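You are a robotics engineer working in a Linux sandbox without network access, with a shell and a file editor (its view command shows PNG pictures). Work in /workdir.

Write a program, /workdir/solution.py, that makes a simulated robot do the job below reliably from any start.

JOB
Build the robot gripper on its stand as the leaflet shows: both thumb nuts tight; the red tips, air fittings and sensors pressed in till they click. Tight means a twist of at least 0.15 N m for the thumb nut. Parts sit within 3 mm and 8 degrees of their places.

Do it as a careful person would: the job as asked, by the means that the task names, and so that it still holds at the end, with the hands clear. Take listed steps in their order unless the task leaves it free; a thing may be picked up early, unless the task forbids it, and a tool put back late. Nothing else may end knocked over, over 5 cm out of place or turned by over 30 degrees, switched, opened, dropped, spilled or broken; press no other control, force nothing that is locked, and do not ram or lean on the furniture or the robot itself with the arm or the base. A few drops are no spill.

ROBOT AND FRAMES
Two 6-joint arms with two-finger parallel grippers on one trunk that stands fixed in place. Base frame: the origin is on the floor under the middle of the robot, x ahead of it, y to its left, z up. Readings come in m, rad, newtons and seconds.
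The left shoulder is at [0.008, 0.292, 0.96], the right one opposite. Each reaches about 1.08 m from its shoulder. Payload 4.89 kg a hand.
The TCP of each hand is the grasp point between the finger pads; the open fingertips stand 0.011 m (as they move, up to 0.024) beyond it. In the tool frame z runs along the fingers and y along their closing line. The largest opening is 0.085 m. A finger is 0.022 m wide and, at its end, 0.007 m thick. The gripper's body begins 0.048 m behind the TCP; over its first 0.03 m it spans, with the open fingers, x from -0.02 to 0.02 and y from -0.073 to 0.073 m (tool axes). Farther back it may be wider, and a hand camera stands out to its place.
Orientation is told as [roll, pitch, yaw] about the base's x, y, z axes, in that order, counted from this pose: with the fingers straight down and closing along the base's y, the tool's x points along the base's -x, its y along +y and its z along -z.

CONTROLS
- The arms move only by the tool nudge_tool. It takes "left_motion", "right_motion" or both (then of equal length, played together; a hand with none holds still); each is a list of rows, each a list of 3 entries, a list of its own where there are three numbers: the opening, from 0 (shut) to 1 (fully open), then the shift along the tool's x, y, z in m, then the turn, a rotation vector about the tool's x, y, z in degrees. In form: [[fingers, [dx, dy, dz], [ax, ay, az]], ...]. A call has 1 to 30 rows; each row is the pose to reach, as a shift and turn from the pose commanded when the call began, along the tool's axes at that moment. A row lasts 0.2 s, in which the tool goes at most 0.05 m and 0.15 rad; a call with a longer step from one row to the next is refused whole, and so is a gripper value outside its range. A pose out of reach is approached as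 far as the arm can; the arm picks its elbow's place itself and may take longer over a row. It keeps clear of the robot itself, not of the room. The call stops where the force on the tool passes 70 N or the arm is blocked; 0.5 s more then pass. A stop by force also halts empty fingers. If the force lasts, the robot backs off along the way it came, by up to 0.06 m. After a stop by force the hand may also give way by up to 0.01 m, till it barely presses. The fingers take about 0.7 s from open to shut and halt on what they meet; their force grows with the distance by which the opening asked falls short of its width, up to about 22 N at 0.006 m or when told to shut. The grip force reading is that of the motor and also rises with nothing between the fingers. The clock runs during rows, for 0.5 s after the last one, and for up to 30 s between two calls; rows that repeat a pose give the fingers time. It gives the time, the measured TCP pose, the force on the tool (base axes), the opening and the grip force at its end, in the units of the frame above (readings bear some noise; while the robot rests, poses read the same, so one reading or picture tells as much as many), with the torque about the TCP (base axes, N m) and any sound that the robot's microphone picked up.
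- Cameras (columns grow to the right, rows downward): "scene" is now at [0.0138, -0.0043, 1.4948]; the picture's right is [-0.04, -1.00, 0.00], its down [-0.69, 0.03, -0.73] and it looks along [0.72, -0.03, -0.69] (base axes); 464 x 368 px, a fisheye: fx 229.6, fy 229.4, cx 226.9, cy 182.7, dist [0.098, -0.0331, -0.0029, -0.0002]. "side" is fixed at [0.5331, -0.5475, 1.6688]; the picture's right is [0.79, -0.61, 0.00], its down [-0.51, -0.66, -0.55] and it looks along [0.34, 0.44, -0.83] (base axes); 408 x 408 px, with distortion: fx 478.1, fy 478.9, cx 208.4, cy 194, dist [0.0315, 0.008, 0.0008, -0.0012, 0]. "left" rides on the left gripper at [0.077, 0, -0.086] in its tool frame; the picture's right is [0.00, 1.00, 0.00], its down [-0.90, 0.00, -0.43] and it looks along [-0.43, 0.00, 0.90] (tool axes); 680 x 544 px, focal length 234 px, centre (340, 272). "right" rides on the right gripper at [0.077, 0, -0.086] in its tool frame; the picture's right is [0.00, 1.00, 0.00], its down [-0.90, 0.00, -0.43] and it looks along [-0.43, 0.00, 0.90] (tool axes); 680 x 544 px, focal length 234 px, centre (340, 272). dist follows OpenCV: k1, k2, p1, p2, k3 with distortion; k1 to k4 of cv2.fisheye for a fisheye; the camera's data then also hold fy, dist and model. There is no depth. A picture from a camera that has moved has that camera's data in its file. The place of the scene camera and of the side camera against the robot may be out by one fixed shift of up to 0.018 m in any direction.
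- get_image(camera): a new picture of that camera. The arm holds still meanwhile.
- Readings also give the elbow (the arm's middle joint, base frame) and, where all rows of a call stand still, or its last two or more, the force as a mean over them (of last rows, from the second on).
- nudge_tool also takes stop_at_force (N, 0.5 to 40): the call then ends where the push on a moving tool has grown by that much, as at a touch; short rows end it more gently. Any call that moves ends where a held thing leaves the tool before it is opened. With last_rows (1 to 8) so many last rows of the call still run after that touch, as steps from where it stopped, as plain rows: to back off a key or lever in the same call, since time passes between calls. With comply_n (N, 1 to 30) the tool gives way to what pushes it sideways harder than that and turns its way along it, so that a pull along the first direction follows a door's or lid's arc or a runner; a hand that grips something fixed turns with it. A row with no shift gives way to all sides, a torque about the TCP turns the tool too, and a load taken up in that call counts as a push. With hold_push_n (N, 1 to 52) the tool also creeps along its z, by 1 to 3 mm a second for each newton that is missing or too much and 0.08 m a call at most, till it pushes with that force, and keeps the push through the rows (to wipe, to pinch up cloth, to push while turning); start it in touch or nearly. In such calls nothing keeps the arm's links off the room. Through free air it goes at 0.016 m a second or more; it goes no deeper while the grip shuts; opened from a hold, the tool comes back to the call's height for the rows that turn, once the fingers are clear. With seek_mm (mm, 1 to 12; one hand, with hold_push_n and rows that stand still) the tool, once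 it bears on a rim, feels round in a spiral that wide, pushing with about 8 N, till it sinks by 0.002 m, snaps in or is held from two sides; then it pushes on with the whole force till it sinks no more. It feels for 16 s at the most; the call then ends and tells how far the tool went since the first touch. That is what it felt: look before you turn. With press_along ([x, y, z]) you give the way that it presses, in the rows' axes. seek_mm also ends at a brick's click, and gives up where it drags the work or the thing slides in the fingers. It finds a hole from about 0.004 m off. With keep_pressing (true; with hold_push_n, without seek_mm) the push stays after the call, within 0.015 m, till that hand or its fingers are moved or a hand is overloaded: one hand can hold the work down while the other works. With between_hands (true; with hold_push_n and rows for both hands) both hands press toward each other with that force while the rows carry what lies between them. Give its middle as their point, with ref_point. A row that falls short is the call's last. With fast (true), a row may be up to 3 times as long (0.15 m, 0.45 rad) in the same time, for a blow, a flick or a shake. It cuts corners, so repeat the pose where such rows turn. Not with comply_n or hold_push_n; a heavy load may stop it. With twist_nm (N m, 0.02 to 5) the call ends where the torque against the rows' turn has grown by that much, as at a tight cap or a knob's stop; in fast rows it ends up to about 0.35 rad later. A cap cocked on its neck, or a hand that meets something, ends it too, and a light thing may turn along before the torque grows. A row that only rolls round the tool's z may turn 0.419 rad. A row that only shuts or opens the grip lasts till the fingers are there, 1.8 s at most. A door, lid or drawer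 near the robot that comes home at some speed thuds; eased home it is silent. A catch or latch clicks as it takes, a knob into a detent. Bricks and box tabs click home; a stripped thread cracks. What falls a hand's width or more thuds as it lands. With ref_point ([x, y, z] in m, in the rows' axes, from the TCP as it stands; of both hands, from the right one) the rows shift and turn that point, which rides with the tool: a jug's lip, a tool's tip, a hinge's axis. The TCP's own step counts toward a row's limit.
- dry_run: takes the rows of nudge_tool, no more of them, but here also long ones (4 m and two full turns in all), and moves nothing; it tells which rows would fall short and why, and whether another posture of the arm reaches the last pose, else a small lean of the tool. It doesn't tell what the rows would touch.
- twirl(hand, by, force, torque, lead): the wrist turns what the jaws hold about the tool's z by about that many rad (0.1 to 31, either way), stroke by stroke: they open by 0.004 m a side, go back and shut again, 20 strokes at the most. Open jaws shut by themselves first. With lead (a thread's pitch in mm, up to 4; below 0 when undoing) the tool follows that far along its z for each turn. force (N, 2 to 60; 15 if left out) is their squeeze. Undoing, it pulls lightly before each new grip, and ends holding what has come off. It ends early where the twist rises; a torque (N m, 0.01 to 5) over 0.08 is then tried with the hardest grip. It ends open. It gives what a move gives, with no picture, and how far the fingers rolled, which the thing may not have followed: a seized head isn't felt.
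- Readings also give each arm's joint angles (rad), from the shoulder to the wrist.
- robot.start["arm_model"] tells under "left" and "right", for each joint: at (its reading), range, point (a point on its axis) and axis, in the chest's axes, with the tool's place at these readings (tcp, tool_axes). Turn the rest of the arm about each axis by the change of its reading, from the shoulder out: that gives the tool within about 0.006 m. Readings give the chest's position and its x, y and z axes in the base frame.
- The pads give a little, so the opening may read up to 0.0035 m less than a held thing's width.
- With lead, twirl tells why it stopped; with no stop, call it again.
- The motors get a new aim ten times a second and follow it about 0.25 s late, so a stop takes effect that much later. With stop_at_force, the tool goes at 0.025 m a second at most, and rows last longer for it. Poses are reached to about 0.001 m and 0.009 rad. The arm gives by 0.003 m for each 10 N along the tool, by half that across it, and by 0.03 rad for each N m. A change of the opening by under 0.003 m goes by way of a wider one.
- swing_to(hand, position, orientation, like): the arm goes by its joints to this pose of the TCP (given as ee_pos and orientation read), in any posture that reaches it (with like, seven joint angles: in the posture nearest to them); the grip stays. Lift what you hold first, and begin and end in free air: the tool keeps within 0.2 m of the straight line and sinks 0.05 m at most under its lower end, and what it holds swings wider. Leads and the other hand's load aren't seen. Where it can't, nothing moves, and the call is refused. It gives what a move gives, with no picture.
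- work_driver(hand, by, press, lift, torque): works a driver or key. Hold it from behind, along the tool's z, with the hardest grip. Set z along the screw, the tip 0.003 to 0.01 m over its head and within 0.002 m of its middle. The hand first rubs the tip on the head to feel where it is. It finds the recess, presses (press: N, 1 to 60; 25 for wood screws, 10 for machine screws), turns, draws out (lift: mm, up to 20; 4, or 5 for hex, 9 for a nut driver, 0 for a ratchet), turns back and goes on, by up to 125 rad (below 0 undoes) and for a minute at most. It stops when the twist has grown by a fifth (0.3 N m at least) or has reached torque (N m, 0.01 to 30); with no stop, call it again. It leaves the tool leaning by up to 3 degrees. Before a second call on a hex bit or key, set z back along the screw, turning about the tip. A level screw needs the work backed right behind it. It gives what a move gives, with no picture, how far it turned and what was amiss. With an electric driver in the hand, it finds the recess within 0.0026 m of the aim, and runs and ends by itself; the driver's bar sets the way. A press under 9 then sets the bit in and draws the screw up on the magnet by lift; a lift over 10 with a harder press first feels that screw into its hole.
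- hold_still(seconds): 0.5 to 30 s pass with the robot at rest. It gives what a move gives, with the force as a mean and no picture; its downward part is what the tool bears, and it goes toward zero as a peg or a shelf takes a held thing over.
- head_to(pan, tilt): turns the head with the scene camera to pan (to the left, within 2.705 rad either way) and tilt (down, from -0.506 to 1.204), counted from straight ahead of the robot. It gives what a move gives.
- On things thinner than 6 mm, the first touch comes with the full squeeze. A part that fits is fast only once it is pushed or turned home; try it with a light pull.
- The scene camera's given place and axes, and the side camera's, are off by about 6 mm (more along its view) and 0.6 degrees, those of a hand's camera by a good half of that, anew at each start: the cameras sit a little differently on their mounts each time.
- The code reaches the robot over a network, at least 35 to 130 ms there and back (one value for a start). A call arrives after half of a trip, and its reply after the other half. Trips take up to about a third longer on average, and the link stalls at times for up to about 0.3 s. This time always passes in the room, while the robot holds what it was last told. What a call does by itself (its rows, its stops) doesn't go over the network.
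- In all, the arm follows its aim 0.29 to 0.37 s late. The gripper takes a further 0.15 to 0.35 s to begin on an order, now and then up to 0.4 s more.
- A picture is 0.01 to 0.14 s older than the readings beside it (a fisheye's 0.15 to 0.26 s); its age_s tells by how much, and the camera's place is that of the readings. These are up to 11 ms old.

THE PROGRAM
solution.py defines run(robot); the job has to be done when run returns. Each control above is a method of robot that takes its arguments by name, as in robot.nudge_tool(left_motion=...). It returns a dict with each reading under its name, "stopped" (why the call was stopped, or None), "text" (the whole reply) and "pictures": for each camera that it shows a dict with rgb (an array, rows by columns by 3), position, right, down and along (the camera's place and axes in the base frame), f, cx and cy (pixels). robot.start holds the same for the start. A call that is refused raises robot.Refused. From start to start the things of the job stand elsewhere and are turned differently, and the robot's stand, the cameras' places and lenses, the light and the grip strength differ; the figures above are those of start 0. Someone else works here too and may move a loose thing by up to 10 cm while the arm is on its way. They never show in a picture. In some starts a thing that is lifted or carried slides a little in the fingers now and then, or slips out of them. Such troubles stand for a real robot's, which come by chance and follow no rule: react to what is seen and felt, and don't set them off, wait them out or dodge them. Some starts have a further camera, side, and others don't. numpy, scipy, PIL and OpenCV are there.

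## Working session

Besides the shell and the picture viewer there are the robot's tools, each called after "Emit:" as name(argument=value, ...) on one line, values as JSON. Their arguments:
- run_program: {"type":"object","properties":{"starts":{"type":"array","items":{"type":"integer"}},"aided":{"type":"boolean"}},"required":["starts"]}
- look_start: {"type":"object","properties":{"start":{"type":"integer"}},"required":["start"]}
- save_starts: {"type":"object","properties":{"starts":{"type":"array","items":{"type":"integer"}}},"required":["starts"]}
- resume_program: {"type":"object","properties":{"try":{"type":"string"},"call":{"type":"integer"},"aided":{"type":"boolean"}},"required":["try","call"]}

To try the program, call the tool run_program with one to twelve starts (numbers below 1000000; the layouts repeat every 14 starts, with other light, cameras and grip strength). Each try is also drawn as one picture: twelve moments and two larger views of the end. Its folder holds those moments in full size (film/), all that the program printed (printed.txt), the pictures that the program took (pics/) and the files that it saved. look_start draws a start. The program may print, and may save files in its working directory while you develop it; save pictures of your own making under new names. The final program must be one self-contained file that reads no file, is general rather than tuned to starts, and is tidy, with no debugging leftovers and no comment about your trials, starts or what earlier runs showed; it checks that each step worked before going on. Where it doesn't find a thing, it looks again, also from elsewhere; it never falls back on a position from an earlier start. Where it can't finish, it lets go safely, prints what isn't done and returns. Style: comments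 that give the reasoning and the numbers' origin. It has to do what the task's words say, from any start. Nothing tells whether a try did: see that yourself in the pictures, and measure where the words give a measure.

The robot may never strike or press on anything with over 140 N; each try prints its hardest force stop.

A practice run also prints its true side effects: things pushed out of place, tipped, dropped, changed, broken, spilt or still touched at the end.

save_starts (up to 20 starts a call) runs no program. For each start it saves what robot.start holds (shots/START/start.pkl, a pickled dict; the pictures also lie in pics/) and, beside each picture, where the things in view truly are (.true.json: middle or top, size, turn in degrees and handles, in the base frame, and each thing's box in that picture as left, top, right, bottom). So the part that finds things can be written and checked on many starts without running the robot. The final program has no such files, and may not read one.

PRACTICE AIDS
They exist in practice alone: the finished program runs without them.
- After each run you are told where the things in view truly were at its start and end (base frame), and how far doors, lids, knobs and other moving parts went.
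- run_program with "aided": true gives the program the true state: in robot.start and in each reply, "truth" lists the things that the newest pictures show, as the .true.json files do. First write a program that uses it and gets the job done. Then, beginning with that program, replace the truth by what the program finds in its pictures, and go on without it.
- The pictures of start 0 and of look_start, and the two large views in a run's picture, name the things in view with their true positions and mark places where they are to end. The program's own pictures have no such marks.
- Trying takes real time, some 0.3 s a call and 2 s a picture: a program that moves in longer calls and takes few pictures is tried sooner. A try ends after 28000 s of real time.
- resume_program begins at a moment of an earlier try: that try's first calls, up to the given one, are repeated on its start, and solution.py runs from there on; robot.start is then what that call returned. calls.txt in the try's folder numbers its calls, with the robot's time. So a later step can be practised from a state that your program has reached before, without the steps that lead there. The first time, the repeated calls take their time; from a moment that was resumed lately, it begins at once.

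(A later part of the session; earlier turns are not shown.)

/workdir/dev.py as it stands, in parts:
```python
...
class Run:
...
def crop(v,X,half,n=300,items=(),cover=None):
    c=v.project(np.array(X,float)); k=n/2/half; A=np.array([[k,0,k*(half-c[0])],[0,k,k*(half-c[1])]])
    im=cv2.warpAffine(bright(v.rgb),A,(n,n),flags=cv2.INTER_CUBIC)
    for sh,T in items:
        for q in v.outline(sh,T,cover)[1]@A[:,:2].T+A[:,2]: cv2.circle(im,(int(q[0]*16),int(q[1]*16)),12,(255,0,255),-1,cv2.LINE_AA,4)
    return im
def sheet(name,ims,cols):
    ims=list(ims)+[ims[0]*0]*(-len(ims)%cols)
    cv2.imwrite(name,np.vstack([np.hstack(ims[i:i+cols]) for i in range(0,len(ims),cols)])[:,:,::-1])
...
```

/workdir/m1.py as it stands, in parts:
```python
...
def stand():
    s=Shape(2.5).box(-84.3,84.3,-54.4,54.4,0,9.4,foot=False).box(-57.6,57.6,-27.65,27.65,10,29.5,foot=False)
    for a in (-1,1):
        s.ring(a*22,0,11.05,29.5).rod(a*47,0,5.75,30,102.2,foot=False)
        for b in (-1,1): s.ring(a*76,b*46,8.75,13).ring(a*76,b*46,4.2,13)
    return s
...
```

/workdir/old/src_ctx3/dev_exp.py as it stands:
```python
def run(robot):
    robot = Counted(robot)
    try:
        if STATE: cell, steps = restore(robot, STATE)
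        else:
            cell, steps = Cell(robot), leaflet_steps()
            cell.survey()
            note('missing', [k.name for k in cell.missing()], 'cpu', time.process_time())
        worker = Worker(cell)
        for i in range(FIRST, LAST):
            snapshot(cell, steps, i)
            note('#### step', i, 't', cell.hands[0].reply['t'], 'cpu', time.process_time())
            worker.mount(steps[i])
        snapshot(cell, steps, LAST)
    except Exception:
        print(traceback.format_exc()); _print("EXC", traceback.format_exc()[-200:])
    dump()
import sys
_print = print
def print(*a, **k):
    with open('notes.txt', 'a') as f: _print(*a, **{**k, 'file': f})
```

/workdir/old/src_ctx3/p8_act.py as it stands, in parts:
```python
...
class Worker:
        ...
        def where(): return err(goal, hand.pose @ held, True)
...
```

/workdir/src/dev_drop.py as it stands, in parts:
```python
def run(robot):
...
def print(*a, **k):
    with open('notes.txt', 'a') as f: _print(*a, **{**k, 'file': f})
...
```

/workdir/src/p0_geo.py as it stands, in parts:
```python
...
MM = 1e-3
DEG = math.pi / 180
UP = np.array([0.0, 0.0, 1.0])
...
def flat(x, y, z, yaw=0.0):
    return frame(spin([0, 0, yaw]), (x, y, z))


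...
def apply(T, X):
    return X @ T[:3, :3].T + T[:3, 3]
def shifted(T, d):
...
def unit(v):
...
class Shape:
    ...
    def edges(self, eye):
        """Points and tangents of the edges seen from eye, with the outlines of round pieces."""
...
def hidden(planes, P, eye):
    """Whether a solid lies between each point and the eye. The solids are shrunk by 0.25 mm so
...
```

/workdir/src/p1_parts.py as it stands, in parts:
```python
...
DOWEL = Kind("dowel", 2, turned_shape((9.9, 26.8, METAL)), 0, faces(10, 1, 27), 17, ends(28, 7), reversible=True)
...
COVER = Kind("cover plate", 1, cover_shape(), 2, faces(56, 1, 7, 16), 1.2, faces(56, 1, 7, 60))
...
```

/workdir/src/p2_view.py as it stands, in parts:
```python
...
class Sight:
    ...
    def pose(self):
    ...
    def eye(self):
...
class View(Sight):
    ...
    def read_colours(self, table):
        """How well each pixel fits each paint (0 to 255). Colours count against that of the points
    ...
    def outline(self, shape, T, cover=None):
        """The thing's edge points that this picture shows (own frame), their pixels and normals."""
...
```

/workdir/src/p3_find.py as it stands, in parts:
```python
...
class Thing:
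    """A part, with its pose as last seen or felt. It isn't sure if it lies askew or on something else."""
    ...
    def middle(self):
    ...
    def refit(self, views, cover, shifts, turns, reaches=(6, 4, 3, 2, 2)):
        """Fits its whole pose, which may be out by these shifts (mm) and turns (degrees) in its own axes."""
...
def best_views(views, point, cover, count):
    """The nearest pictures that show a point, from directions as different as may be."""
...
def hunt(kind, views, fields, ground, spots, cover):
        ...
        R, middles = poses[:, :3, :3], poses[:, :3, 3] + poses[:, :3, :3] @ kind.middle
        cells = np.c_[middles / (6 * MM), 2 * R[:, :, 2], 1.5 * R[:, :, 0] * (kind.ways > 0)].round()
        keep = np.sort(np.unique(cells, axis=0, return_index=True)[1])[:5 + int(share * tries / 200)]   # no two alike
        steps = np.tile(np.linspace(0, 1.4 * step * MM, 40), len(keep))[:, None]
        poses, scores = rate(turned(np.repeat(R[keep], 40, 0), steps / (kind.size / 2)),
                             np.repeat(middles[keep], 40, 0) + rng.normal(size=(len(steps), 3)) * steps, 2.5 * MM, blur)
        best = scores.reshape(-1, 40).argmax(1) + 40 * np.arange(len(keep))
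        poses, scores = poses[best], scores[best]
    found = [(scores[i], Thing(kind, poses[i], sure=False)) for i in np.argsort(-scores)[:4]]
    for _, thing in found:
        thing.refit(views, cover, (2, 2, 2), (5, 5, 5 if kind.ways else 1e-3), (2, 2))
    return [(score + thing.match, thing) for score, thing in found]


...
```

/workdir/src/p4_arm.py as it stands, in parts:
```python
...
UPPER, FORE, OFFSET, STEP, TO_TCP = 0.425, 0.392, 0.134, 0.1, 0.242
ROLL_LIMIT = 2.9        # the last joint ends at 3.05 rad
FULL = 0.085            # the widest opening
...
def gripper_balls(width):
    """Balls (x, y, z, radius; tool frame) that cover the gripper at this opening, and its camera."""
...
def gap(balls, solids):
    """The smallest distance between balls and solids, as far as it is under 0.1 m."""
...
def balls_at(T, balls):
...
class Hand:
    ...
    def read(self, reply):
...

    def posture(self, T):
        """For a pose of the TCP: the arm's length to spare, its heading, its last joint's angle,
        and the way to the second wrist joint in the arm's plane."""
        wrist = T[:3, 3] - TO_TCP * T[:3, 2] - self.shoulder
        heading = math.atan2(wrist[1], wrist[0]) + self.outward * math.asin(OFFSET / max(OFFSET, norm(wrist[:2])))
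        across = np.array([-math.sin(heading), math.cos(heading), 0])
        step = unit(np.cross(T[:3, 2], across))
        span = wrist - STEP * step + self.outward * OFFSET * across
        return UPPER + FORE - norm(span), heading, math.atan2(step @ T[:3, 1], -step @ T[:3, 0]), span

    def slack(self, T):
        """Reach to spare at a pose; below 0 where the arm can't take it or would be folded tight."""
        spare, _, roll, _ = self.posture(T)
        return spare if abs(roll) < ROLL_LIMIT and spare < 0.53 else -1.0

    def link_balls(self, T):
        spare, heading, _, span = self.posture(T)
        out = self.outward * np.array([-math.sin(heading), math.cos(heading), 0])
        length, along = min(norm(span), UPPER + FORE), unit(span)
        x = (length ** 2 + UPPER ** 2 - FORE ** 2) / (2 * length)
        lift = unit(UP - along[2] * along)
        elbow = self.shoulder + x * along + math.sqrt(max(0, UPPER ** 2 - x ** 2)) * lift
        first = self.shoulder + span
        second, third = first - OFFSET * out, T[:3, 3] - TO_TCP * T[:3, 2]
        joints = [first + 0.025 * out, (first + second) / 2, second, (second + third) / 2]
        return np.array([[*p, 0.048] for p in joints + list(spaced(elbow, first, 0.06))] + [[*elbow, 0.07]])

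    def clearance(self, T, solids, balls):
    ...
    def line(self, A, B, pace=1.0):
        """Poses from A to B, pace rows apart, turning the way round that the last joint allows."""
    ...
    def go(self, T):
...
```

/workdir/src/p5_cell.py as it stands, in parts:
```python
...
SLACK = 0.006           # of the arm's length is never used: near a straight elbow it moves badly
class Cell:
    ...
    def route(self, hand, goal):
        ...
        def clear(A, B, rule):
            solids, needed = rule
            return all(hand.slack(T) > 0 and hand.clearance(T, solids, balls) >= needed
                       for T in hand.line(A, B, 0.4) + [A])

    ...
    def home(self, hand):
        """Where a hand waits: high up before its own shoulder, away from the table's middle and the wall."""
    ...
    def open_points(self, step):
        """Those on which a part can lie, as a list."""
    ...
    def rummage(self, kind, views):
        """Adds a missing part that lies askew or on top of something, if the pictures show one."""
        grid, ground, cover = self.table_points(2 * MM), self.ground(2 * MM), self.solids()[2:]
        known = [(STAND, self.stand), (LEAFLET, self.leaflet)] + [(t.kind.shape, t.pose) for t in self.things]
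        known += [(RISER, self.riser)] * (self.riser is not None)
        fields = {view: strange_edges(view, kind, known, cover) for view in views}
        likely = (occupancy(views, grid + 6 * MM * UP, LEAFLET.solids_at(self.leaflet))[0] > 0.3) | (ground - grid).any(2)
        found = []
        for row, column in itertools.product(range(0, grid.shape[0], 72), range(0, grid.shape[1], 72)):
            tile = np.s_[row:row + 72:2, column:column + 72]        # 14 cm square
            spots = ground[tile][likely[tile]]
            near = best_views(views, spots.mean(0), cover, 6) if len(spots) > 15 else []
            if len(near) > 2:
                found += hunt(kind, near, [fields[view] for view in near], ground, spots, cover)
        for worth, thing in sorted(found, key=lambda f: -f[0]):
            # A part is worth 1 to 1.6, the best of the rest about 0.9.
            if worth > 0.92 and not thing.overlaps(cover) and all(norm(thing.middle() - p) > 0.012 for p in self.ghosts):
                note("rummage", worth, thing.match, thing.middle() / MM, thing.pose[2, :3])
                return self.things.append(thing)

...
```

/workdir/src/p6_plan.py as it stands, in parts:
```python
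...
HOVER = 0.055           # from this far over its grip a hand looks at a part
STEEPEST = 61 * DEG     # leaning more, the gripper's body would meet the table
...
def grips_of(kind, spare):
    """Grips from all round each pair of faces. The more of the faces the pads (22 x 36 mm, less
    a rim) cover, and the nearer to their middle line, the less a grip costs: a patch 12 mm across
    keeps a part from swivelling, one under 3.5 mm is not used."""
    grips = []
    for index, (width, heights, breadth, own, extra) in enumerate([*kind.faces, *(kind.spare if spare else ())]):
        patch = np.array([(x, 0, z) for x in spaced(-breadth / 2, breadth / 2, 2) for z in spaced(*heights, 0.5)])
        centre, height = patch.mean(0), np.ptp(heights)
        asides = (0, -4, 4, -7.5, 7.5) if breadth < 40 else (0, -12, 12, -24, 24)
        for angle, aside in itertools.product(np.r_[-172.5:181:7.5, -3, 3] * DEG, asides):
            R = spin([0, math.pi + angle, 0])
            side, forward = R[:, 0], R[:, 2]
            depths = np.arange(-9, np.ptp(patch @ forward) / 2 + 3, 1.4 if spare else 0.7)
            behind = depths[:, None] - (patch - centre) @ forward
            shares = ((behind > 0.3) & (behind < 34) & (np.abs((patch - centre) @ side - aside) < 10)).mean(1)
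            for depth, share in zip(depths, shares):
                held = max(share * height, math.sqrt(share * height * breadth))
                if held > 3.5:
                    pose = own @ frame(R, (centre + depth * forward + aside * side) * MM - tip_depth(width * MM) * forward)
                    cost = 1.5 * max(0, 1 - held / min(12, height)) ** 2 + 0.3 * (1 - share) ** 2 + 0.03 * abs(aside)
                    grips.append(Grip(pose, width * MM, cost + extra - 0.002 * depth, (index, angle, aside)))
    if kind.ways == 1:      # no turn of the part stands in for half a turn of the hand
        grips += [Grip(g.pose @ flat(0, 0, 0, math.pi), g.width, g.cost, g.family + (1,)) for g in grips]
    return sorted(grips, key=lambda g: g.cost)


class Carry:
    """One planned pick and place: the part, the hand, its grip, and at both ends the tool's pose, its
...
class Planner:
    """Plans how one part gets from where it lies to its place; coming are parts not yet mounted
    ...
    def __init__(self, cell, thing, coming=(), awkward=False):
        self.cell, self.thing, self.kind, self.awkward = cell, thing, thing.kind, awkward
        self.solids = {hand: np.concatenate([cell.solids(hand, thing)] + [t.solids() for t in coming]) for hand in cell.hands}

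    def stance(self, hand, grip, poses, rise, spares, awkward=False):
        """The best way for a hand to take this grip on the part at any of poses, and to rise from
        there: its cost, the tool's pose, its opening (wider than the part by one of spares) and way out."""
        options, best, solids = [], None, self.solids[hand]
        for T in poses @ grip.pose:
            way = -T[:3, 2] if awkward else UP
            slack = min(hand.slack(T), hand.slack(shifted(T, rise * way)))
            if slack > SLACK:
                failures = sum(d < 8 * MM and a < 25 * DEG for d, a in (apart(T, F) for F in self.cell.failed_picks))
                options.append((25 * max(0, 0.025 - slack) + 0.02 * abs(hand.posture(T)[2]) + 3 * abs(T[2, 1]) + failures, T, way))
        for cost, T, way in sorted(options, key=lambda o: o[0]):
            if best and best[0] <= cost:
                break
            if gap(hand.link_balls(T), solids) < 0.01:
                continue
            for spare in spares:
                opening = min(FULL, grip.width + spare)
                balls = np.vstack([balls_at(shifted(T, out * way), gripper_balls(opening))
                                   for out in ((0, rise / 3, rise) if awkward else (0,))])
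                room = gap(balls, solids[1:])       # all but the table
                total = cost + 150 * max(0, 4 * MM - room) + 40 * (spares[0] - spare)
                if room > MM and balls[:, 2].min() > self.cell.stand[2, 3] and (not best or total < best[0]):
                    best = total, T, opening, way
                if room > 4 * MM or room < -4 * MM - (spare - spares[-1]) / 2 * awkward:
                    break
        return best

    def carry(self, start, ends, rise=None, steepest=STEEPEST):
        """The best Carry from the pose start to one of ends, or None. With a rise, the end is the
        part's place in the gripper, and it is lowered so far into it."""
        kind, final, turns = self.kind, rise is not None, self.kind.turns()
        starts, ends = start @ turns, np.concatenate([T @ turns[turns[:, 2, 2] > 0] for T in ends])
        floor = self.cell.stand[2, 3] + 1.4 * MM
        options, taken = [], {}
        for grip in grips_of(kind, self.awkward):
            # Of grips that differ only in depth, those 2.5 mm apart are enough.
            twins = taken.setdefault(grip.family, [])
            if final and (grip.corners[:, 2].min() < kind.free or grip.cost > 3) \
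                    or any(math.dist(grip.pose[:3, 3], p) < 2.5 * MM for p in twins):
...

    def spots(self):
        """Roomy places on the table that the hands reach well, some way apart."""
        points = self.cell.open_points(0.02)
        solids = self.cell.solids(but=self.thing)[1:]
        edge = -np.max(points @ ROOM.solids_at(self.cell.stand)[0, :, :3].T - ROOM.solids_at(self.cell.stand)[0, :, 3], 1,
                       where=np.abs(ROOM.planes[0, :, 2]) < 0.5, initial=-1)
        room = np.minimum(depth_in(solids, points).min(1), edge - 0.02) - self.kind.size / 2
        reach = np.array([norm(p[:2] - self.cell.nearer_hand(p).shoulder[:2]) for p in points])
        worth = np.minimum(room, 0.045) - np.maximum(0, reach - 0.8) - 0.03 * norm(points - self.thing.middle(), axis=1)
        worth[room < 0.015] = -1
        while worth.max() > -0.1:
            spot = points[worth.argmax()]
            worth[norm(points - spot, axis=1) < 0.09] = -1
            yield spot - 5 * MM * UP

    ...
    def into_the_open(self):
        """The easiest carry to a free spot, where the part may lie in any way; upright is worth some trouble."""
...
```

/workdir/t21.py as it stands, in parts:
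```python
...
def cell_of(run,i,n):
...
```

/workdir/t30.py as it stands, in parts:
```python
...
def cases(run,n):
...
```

```bash
cd /workdir && python3 - <<'E'
def sub(f,a,b,c=1):
    s=open(f).read(); assert s.count(a)>=1,(f,a); open(f,'w').write(s.replace(a,b,c))
def between(f,a,b,new):
    s=open(f).read(); i=s.index(a); j=s.index(b,i) if b else len(s); open(f,'w').write(s[:i]+new+s[j:])
F='src/p6_plan.py'
between(F,'        self.solids = {hand','    def spots','''        self.solids = {hand: np.concatenate([cell.solids(hand, thing)] + [t.solids() for t in coming]) for hand in cell.hands}
        self.picks = {}     # the stances found so far at the start

    def stance(self, hand, grip, poses, rise, spares, awkward=False):
        """The best way for a hand to take this grip on the part at any of poses, and to rise from
        there: its cost, the tool's pose, its opening (wider than the part by one of spares) and way out."""
        tools, best, solids = poses @ grip.pose, None, self.solids[hand]
        costs = np.arccos(np.minimum(1, -tools[:, 2, 2])) ** 2 + 3 * np.abs(tools[:, 2, 1])
        for failed in self.cell.failed_picks:
            costs += (norm(tools[:, :3, 3] - failed[:3, 3], axis=1) < 8 * MM) & (tools[:, :3, 1] @ failed[:3, 1] > 0.9)
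        ways = -tools[:, :3, 2] if awkward else np.tile(UP, (len(tools), 1))
        risen = tools.copy()
        risen[:, :3, 3] += rise * ways
        slack = np.minimum(hand.slack(tools), hand.slack(risen))
        costs += np.where(slack > SLACK, 25 * np.maximum(0, 0.025 - slack) + 0.02 * np.abs(hand.posture(tools)[2]), np.inf)
        for i in np.argsort(costs):
            if costs[i] >= (best[0] if best else np.inf):
                break
            for spare in spares:
                opening = min(FULL, grip.width + spare)
                balls = np.vstack([balls_at(shifted(tools[i], out * ways[i]), gripper_balls(opening))
                                   for out in ((0, rise / 3, rise) if awkward else (0,))])
                room = gap(balls, solids[1:])       # all but the table
                total = costs[i] + 150 * max(0, 4 * MM - room) + 40 * (spares[0] - spare)
                if room > MM and balls[:, 2].min() > self.cell.stand[2, 3] and (not best or total < best[0]) \\
                        and gap(hand.link_balls(tools[i]), solids) > 0.01:
                    best = total, tools[i], opening, ways[i]
                if room > 4 * MM or room < (spares[-1] - spare) / 2:
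                    break
        return best

    def carry(self, start, ends, rise=None, steepest=STEEPEST):
        """The best Carry from the pose start to one of ends, or None. With a rise, the end is the
        part's place in the gripper, and it is lowered so far into it."""
        kind, final, turns = self.kind, rise is not None, self.kind.turns()
        starts, ends = start @ turns, np.concatenate([T @ turns[turns[:, 2, 2] > 0] for T in ends])
        floor = self.cell.stand[2, 3] + 1.4 * MM
        options, taken = [], {}
        for grip in grips_of(kind, self.awkward):
            # Of grips that differ only in depth, those 2.5 mm apart are enough.
            twins = taken.setdefault(grip.family, [])
            if final and (grip.corners[:, 2].min() < kind.free or grip.cost > 3) \\
                    or any(math.dist(grip.pose[:3, 3], p) < 2.5 * MM for p in twins):
                continue
            leans, usable = [], []
            for poses, limit, slant in ((starts, STEEPEST, 0.7 if self.awkward else 0.14), (ends, steepest, 0.14)):
                upright = -poses[:, 2, :3] @ grip.pose[:3, 2]
                lowest = (poses[:, 2, :3] @ grip.corners.T).min(1) + poses[:, 2, 3]
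                fits = (upright > math.cos(limit)) & (lowest > floor) & (np.abs(poses[:, 2, :3] @ grip.pose[:3, 1]) < slant)
                if not fits.any():
                    break
                leans.append(math.acos(min(1, upright[fits].max())))
                usable.append(fits)
            else:
                twins.append(grip.pose[:3, 3])
                cost = grip.cost + 2 * leans[1] * final
                options.append((cost + leans[0] ** 2 + leans[1] ** 2, cost, grip, *usable))
        best, spares = None, (22 * MM,) * self.awkward + (14 * MM, 9 * MM, 5 * MM)
        for least, cost, grip, at_start, at_end in sorted(options, key=lambda o: o[0])[:600]:
            if best and best.cost <= least:
                break
            if gap(balls_at(grip.pose, gripper_balls(grip.width + 1.5 * MM)), kind.shape.planes) < 0:
                continue
            for hand in self.cell.hands:
                key = hand, grip, start.tobytes()
                if key not in self.picks:
                    self.picks[key] = self.stance(hand, grip, starts[at_start], HOVER, spares, self.awkward)
                pick = self.picks[key]
                place = pick and self.stance(hand, grip, ends[at_end], rise if final else HOVER, (7 * MM, 4 * MM))
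                if place and (not best or cost + pick[0] + place[0] < best.cost):
                    best = Carry(self.thing, cost + pick[0] + place[0], hand, grip, pick[1:], place[1:], final)
        return best

''')
sub(F,'[:600]','')
sub(F,'''        for angle, aside in itertools.product(np.r_[-172.5:181:7.5, -3, 3] * DEG, asides):
''','''        angles = [0] if kind.ways == 0 and own[2, 2] < 0.5 else np.r_[-172.5:181:15 if spare else 7.5, -3, 3] * DEG
        for angle, aside in itertools.product(angles, asides):
''')
sub(F,'np.r_[-172.5:181:15 if spare else 7.5, -3, 3]','np.r_[-180:179:15 if spare else 7.5, -3, 3]')
F='src/p4_arm.py'
between(F,'    def posture','    def link_balls','''    def posture(self, T):
        """For a pose of the TCP, or a stack of them: the arm's length to spare, its heading, its
        last joint's angle, and the way to the second wrist joint in the arm's plane."""
        x, y, z, p = np.moveaxis(T[..., :3, :], -1, 0)
        wrist = p - TO_TCP * z - self.shoulder
        heading = np.arctan2(wrist[..., 1], wrist[..., 0]) \\
            + self.outward * np.arcsin(OFFSET / np.maximum(OFFSET, norm(wrist[..., :2], axis=-1)))
        across = np.stack([-np.sin(heading), np.cos(heading), 0 * heading], -1)
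        step = unit(np.cross(z, across))
        span = wrist - STEP * step + self.outward * OFFSET * across
        return UPPER + FORE - norm(span, axis=-1), heading, np.arctan2((step * y).sum(-1), -(step * x).sum(-1)), span

    def slack(self, T):
        """Reach to spare at a pose; below 0 where the arm can't take it or would be folded tight."""
        spare, _, roll, _ = self.posture(T)
        return np.where((np.abs(roll) < ROLL_LIMIT) & (spare < 0.53), spare, -1.0)

''')
sub('src/p5_cell.py','''            return all(hand.slack(T) > 0 and hand.clearance(T, solids, balls) >= needed
                       for T in hand.line(A, B, 0.4) + [A])''','''            poses = np.array(hand.line(A, B, 0.4) + [A])
            return hand.slack(poses).min() > 0 and all(hand.clearance(T, solids, balls) >= needed for T in poses)''')
E
cat > t33.py <<'E'
from t30 import *
import cProfile,pstats
r,d,c,V,tr=next(cases('017_start0',0))
for h in c.hands: h.opening=FULL; h.go(c.home(h))
t=Thing(DOWEL,flat(.850,-.059,.770,.3)@DOWEL.rests[1],sure=False); c.things.append(t)
cProfile.run('k=Planner(c,t,awkward=True).into_the_open()','old/prof'); print(k.cost,k.end[2])
pstats.Stats('old/prof').sort_stats('cumtime').print_stats(9)
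E
timeout 500 python3 t33.py | grep -v "^$" | cut -c1-150
```

```text
0.3554718454146794 [-0.    -1.     0.     0.745]
Mon Dec 21 22:00:02 2026    old/prof
         526305 function calls in 12.778 seconds
   Ordered by: cumulative time
   List reduced from 180 to 9 due to restriction <9>
   ncalls  tottime  percall  cumtime  percall filename:lineno(function)
        1    0.000    0.000   12.778   12.778 {built-in method builtins.exec}
        1    0.000    0.000   12.778   12.778 <string>:1(<module>)
        4    0.000    0.000   12.777    3.194 {built-in method builtins.next}
        1    0.000    0.000   12.775   12.775 <string>:1575(into_the_open)
        3    0.000    0.000   12.775    4.258 <string>:1577(<genexpr>)
        4    0.000    0.000   12.775    3.194 <string>:1556(ferries)
        2    0.098    0.049   12.713    6.356 <string>:1499(carry)
      279    0.105    0.000   12.427    0.045 <string>:1471(stance)
     1644    0.329    0.000   11.786    0.007 <string>:925(gap)
```

```bash
cd /workdir && (timeout 570 python3 t16.py 8 9 1 2 0 10 > old/t16.out 2>&1 &) ; timeout 575 python3 t32.py | sed 's/np.float64//g;s/array//g'; cut -c1-600 old/t16.out
```

```text
0 0 dowel True [850. -59. 775.] 0.77 24 22 ('right', (1.0), 0, ([-0.1,  0.1,  1. ]), ([ 1., -0.,  0.]), 32)
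0 1 dowel True [809. -88. 755.] 0.65 25 18 ('right', (0.5), 1, ([-0.2, -0. ,  1. ]), ([-0., -1.,  0.]), 50)
0 2 rack False [968. 130. 753.] 0.7 25 5 ('left', (2.4), 5, ([-0.1,  0.3,  0.9]), ([ 0., -1.,  0.]), 85)
0 5 pinion True [879.  36. 758.] 0.68 25 2 ('left', (0.5), 2, ([0.1, 0.2, 1. ]), ([-0., -1.,  0.]), 42)
0 6 thumb nut True [954. -73. 751.] 0.73 16 3 ('right', (1.8), 0, ([-0.3, -0.6,  0.7]), ([0., 0., 1.]), 43)
6 0 pinion True [866.   6. 810.] 0.68 19 19 None
6 6 thumb nut True [862. -66. 812.] 0.8 19 2 ('right', (0.0), 0, ([ 0., -0.,  1.]), ([0., 0., 1.]), 43)
6 7 cover plate True [926.  -3. 784.] 0.77 24 2 None
8 71 (10s) dowe:l0.5/0,0,0,z17 dowe:r2.0/0,60,0,z6> dowe:l0.5/0,0,0,z17 adap:l0.3/0,-7,0,z3 hous:l0.0/0,0,0,z6 pini:l1.1/0,-7,-4,z13 rack:l0.2/0,0,-4,z17 rack:l0.2/0,0,-4,z17 cove:l0.1/0,0,0,z2 coll:l0.2/0,0,0,z2 coll:l0.2/0,0,0,z2 thum:l0.2/0,0,0,z9 thum:l0.2/0,0,0,z9 fing:l0.0/0,0,0,z25 fing:r1.1/0,38,0,z28> fing:l0.0/0,0,0,z25 red :l0.0/0,0,0,z3 red :l0.0/0,0,0,z3 air :l0.1/0,0,4,z22 air :r0.3/0,-22,0,z17> air :l0.1/0,0,-4,z22 sens:l0.5/0,0,8,z27 sens:l0.4/0,-3,8,z30 
9 71 (2s) dowe:l0.8/0,-3,0,z18 dowe:l0.5/0,0,0,z17 adap:l0.4/0,0,0,z2 hous:l1.1/0,-15,0,z6 pini:l0.6/0,-3,0,z13 rack:l0.9/1,7,4,z17 rack:l0.2/0,0,-4,z17 cove:l0.4/0,0,0,z2 coll:l1.0/0,-3,8,z2 coll:l0.2/0,0,0,z2 thum:l0.8/0,-3,0,z9 thum:l0.2/0,0,0,z9 fing:l0.6/0,-7,0,z25 fing:r-0.0/0,0,0,z22> fing:l0.7/1,-7,0,z30 red :l0.6/1,-7,0,z3 red :r5.2/3,-38,0,z2> red :l0.7/0,-15,0,z3 air :r1.0/0,-15,8,z23 air :l0.2/0,0,-4,z22 sens:l1.2/0,15,8,z30 sens:l1.3/0,-15,8,z30 
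1 57 (13s) dowe:l0.5/0,0,0,z17 dowe:l0.5/0,0,0,z17 adap:l0.1/0,0,0,z2 hous:l0.0/0,0,0,z6 pini:l1.4/0,-38,-8,z11> pini:l0.4/0,0,0,z13 rack:l0.2/0,0,-4,z17 rack:l0.2/0,0,-4,z17 cove:l0.1/0,0,0,z2 coll:r1.2/0,-15,-8,z2 coll:l0.5/0,-3,0,z2 thum:l1.1/0,-3,0,z12 thum:l0.7/0,-3,0,z9 fing:l0.0/0,0,0,z25 fing:r1.5/1,-22,0,z30 red :l0.0/0,0,0,z3 red :l0.0/0,0,0,z3 air :l0.2/0,-3,0,z25 air :r-0.0/0,0,0,z20> air :l1.3/0,-22,0,z23 sens:l0.5/0,-3,-8,z28 sens:l0.6/0,-3,8,z30 
```

```bash
cd /workdir && python3 - <<'E'
def sub(f,a,b,c=1):
    s=open(f).read(); assert s.count(a)>=1,(f,a); open(f,'w').write(s.replace(a,b,c))
sub('src/p3_find.py','''    found = [(scores[i], Thing(kind, poses[i], sure=False)) for i in np.argsort(-scores)[:4]]
    for _, thing in found:
        thing.refit(views, cover, (2, 2, 2), (5, 5, 5 if kind.ways else 1e-3), (2, 2))
    return [(score + thing.match, thing) for score, thing in found]
''','''    found = []
    for i in np.argsort(-scores)[:4]:
        thing = Thing(kind, poses[i], sure=False)
        thing.refit(views, cover, (2, 2, 2), (5, 5, 5 if kind.ways else 1e-3), (2, 2))
        # A match counts for less where most of the part would be out of sight.
        shown = np.mean([len(v.outline(kind.shape, thing.pose, cover)[0]) / len(kind.shape.edges(apply(inv(thing.pose), v.eye()))[0])
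                         for v in views])
        found.append((scores[i] + thing.match * min(1, shown / 0.55), thing))
    return found
''')
E
cat > t33.py <<'E'
from t30 import *
from t21 import cell_of
import dev
dev.note=print
for r,d,c,V,tr in cases('017_start6',6):
    if d['n']==7: break
kind=COVER
def go(c,V):
    for h in c.hands: h.opening=FULL; h.go(c.home(h))
    table, blinds = c.open_points(0.02) - 5 * MM * UP, c.blinds()
    for v in V: v.read_colours(table[~hidden(blinds, table, v.eye()) & (norm(table - v.eye(), axis=1) < 0.45)])
    c.rummage(kind,V); t=c.things[-1]; print(t.pose.round(2))
    P=Planner(c,t,awkward=True); k=P.into_the_open(); print(k and (k.cost,k.way,k.grip.family))
    print(len(P.picks),sum(v is not None for v in P.picks.values()))
    return P,t
P,t=go(c,V)
for h in c.hands:
    L=[]
    for g in grips_of(COVER,True):
        for T in t.pose@COVER.turns()@g.pose:
            if T[2,2]<-.48 and h.slack(T)>SLACK: L.append((gap(balls_at(T,gripper_balls(.061)),P.solids[h][1:]),gap(balls_at(g.pose,gripper_balls(.0575)),COVER.shape.planes),g.family[1]/DEG,g.family[2],g.corners[:,2].min()))
    print(h.side,len(L),np.array(sorted(L,reverse=True)[:3])*[1e3,1e3,1,1,1e3])
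r=Run('014_start1'); print(r.log['states'].keys())
c=cell_of('014_start1',max(k for k in r.log['states']),1); c.things=[t for t in c.things if t.kind is not COVER]
go(c,[r[i] for i in range(54,72)])
E
timeout 500 python3 t33.py | grep -v "^$" | cut -c1-150; cut -c1-500 old/t16.out | tail -3
```

```text
rummage 1.4453408223810955 0.7556177676538391 [926.544  -2.599 784.125] [ 0.621 -0.166  0.766]
[[-0.7   0.33  0.64  0.92]
 [-0.36 -0.93  0.09 -0.  ]
 [ 0.62 -0.17  0.77  0.78]
 [ 0.    0.    0.    1.  ]]
None
192 1
right 433 [[  9.227   1.15  -60.      0.     -1.026]
 [  8.856   1.15  -60.      0.     -3.126]
 [  8.856   1.15  -60.      0.     -3.126]]
left 566 [[ 4.069 -0.99  75.    12.     2.947]
 [ 3.229 -2.438 75.     7.5    1.499]
 [ 2.952 -1.352 75.    12.     2.585]]
dict_keys([0, 1, 2, 3, 4, 5, 6, 7])
rummage 1.40785043654804 0.7328958899367317 [809.411 238.535 758.264] [ 0.103  0.282 -0.954]
[[-0.36 -0.88 -0.3   0.81]
 [-0.93  0.38  0.01  0.24]
 [ 0.1   0.28 -0.95  0.76]
 [ 0.    0.    0.    1.  ]]
(np.float64(1.466864609407534), array([0.383, 0.229, 0.895]), (0, np.float64(-2.8797932657906435), 4))
68 27
1 57 (13s) dowe:l0.5/0,0,0,z17 dowe:l0.5/0,0,0,z17 adap:l0.1/0,0,0,z2 hous:l0.0/0,0,0,z6 pini:l1.4/0,-38,-8,z11> pini:l0.4/0,0,0,z13 rack:l0.2/0,0,-4,z17 rack:l0.2/0,0,-4,z17 cove:l0.1/0,0,0,z2 coll:r1.2/0,-15,-8,z2 coll:l0.5/0,-3,0,z2 thum:l1.1/0,-3,0,z12 thum:l0.7/0,-3,0,z9 fing:l0.0/0,0,0,z25 fing:r1.5/1,-22,0,z30 red :l0.0/0,0,0,z3 red :l0.0/0,0,0,z3 air :l0.2/0,-3,0,z25 air :r-0.0/0,0,0,z20> air :l1.3/0,-22,0,z23 sens:l0.5/0,-3,-8,z28 sens:l0.6/0,-3,8,z30 
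2 99 sens:l0.1/0,-15,0,z23> (35s) dowe:r0.9/0,-3,0,z18 dowe:r1.2/0,-7,0,z17 adap:l0.9/0,0,0,z5 hous:l0.0/0,0,0,z6 pini:l0.7/0,-3,0,z13 rack:l0.3/0,-3,0,z14 rack:l0.6/0,-30,0,z11> rack:l0.2/0,0,-4,z17 cove:l0.1/0,0,0,z2 coll:l0.4/0,-3,0,z2 coll:l0.2/0,0,0,z2 thum:l0.3/0,-3,0,z9 thum:l0.1/0,0,0,z9 fing:l0.0/0,0,0,z25 fing:l0.7/0,15,0,z24 red :l0.5/0,-7,0,z3 red :r0.6/0,-30,0,z2> red :l0.4/0,-7,0,z3 air :r0.7/0,-7,4,z23 air :l1.3/0,-22,0,z23 sens:r0.7/0,0,-8,z27 sens:r0.1/0,-15,0,z23> sens:l1.0/0,-
0 64 (0s) dowe:r0.5/0,0,0,z17 dowe:r0.5/0,0,0,z17 adap:l0.7/0,-7,0,z3 hous:l0.7/0,-15,0,z6 pini:r0.4/0,0,0,z13 rack:l1.2/0,38,0,z11> rack:l1.3/0,-15,0,z14 rack:l0.3/0,3,0,z23 cove:r0.0/0,0,0,z2 coll:r0.2/0,0,0,z2 coll:l0.4/0,-3,0,z2 thum:r0.1/0,0,0,z9 thum:r0.4/0,-3,0,z9 fing:r0.3/0,-22,0,z19> fing:r0.0/0,0,0,z25 fing:r0.8/1,30,0,z20> fing:r0.2/0,-3,0,z24 red :r0.0/0,0,0,z3 red :r0.3/0,-3,0,z3 air :r0.1/0,0,4,z22 air :r0.7/0,-30,0,z21> air :r0.9/0,-7,-8,z22 sens:r0.3/0,0,-8,z27 sens:r0.7/0,0,8,z
```

```bash
cd /workdir && cat > t34.py <<'E'
from t30 import *
from t21 import cell_of
r=Run('014_start1'); c=cell_of('014_start1',7,1); c.things=[t for t in c.things if t.kind is not COVER]
V=[r[i] for i in range(54,72)]
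table, blinds = c.open_points(0.02) - 5 * MM * UP, c.blinds()
for v in V: v.read_colours(table[~hidden(blinds, table, v.eye()) & (norm(table - v.eye(), axis=1) < 0.45)])
c.rummage(COVER,V); t=c.things[-1]; print(t.pose[2],t.match)
B=best_views(V,t.middle(),c.solids(but=t)[2:],3)
sheet('v/a.png',[crop(v,t.middle(),100,400,[(COVER.shape,t.pose)]) for v in B],3)
E
python3 t34.py; sed -n 88,97p runs/014_start1/notes.txt | cut -c1-200
```

```text
[ 0.103  0.282 -0.954  0.762] 0.7328958899367317
[188] push None [ 0.8 -0.1 -0.1  0.1 -0.  -0.2] [-0.1  0.1  0.3] 
[189] push None [ 0.8 -0.2 -0.2 -0.  -0.1 -0.2] [-1.8  0.7  6.1] 
[193] #### step 7 t 65.0 cpu 72.98
[193] == cover plate left True 0.06 (0.0, 0.0, 0.0) 1.8
[195] hover 53 0.75 [ 0.35 -0.21  0.  ] 0.23
[196] down None [-0.2  0.6  0.2 -0.  -0.1  0.2]
[197] shut 56.0 [-0.2  0.6  0.3 -0.  -0.1  0.2] [-0.1 -0.1  0.7] 31.9
[200] TROUBLE left arm stopped in row 6 (left hand): the held thing left the tool; the commanded pose is now the measured one
Traceback (most recent call last):
  File "solution.py", line 1431, in mount
```

View /workdir/v/a.png

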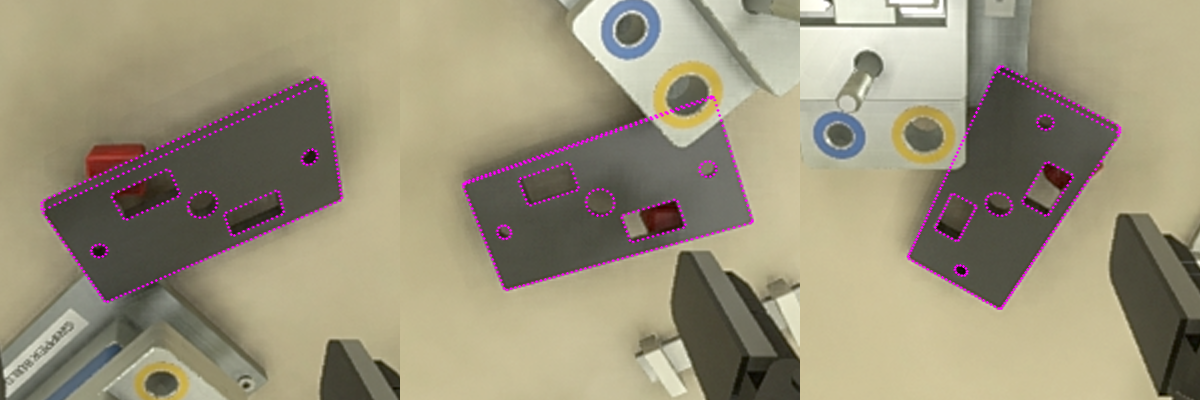

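```bash
cd /workdir && ls && wc -l src/*.py && cat build.sh && cat src/dev_exp.py src/dev_log.py
```

```text
__pycache__
build.sh
cal7.pkl
col.pkl
dev.py
dimfit.py
fake.py
m1.py
m2.py
mlib.py
old
pics
res.py
runs
s2.py
shots
solution.py
src
start0
t1.py
t10.py
t11.py
t12.py
t13.py
t14.py
t15.py
t16.py
t17.py
t18.py
t19.py
t2.py
t20.py
t21.py
t22.py
t23.py
t24.py
t25.py
t26.py
t27.py
t28.py
t29.py
t3.py
t30.py
t31.py
t32.py
t33.py
t34.py
t4.py
t5.py
t6.py
t7.py
t8.py
t9.py
tools.py
v
vis0.py
    63 src/dev_drop.py
    24 src/dev_exp.py
    51 src/dev_log.py
    19 src/dev_survey.py
   219 src/p0_geo.py
   176 src/p1_parts.py
   205 src/p2_view.py
   295 src/p3_find.py
   216 src/p4_arm.py
   302 src/p5_cell.py
   172 src/p6_plan.py
    35 src/p7_job.py
   351 src/p8_act.py
  2128 total
#!/bin/bash
# usage: build.sh [dev pieces...]
cd /workdir
cat src/p[0-9]_*.py > solution.py
for d in "$@"; do cat src/dev_$d.py >> solution.py; done
python3 -m py_compile solution.py && wc -l solution.py
def run(robot):
    robot = Counted(robot)
    try:
        cell, steps = Cell(robot), leaflet_steps()
        cell.survey()
        note('missing', [k.name for k in cell.missing()], 'cpu', time.process_time())
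        worker = Worker(cell, steps)
        snapshot(cell, steps, -1)
        worker.clear_stand()
        for i in range(20):
            snapshot(cell, steps, i)
            note('#### step', i, 't', max(h.reply['t'] for h in cell.hands), 'cpu', time.process_time())
            worker.mount(steps[i])
        snapshot(cell, steps, 20)
        for h in cell.hands: cell.park(h)
        _print('DONE')
    except Exception:
        print(traceback.format_exc()); _print("EXC", traceback.format_exc()[-200:])
        snapshot(cell, steps, 99)
    dump()
import sys
_print = print
def print(*a, **k):
    with open('notes.txt', 'a') as f: _print(*a, **{**k, 'file': f})
import pickle, time, traceback, base64, zlib
np.set_printoptions(suppress=True, precision=2, linewidth=170)
LOG = {'views': [], 'calls': 0, 'states': {}}
_view = Hand.view
def _logged_view(self):
    v = _view(self)
    LOG['views'].append(dict(side=self.side, tool=self.pose.copy(), fix=self.lens.fix.copy(), f=self.lens.f, width=self.width, t=self.reply['t']))
    v.n = len(LOG['views']) - 1
    return v
Hand.view = _logged_view
def dump():
    pickle.dump(LOG, open('log.pkl', 'wb'))
def note(*a):
    print(f"[{LOG['calls']}]", *[round(float(x), 2) if isinstance(x, (float, np.floating)) else tuple(round(float(y), 2) for y in x) if isinstance(x, tuple) else x.replace('the force on the tool changed by as much as was asked; the commanded pose now lies on the row\'s line, as far along as the tool got','FORCE').replace(' (left hand)','').replace(' (right hand)','') if isinstance(x, str) else x for x in a], flush=True)
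def err(A, B, world=True):
    return np.r_[(B[:3, 3] - A[:3, 3]) / MM, unspin(B[:3, :3] @ A[:3, :3].T) / DEG].round(1)
def extras(reply):
    known = ('left_', 'right_', 't:', 'chest', 'head', 'left joints allow', 'right joints allow', 'stopped')
    return ' | '.join(l for l in reply['text'].split('\n') if l.strip() and not l.strip().startswith(known))[:400]
class Counted:
    def __init__(s, r): s.r, s.start, s.Refused = r, r.start, r.Refused
    def __getattr__(s, k):
        f = getattr(s.r, k)
        def g(**kw):
            LOG['calls'] += 1
            return f(**kw)
        return g
ALLK = {k.name: k for k in KINDS + [STRIP]}
def snapshot(cell, steps, i):
    LOG['stand'] = cell.stand; LOG['leaflet'] = cell.leaflet
    for h in cell.hands: LOG['fix_' + h.side] = h.lens.fix
    LOG['states'][i] = dict(calls=LOG['calls'], stand=cell.stand.tolist(), leaflet=cell.leaflet.tolist(),
        things=[(t.kind.name, t.pose.tolist(), t.mounted) for t in cell.things],
        steps=[cell.things.index(s.thing) if s.thing in cell.things else None for s in steps],
        hands=[dict(fix=h.lens.fix.tolist(), f=h.lens.f, aim=h.aim.tolist(), opening=float(h.opening), shoulder=h.shoulder.tolist(), table=None if h.lens.table is None else h.lens.table.tolist()) for h in cell.hands])
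    dump()
def restore(robot, S):
    start = dict(robot.start)
    start['arm_model'] = {s: {'point': [np.subtract(h['shoulder'], start['chest position'])]} for s, h in zip(('right', 'left'), S['hands'])}
    start['pictures'] = {s: dict(f=h['f'], cx=340, cy=272, rgb=np.zeros((544, 680, 3))) for s, h in zip(('right', 'left'), S['hands'])}
    robot.start = start
    cell = Cell(robot); steps = leaflet_steps(); LOG['calls'] = S['calls']
    cell.stand, cell.leaflet, cell.surveyed = np.array(S['stand']), np.array(S['leaflet']), True
    for k, p, m in S['things']:
        cell.things.append(Thing(ALLK[k], np.array(p))); cell.things[-1].mounted = m
    for s, j in zip(steps, S['steps']): s.thing = None if j is None else cell.things[j]
    for h, d in zip(cell.hands, S['hands']):
        h.lens.fix, h.aim, h.opening = np.array(d['fix']), np.array(d['aim']), d['opening']
        h.lens.table = None if d['table'] is None else np.array(d['table'], np.float32)
    return cell, steps
STATE, FIRST, LAST = None, 0, 20
```

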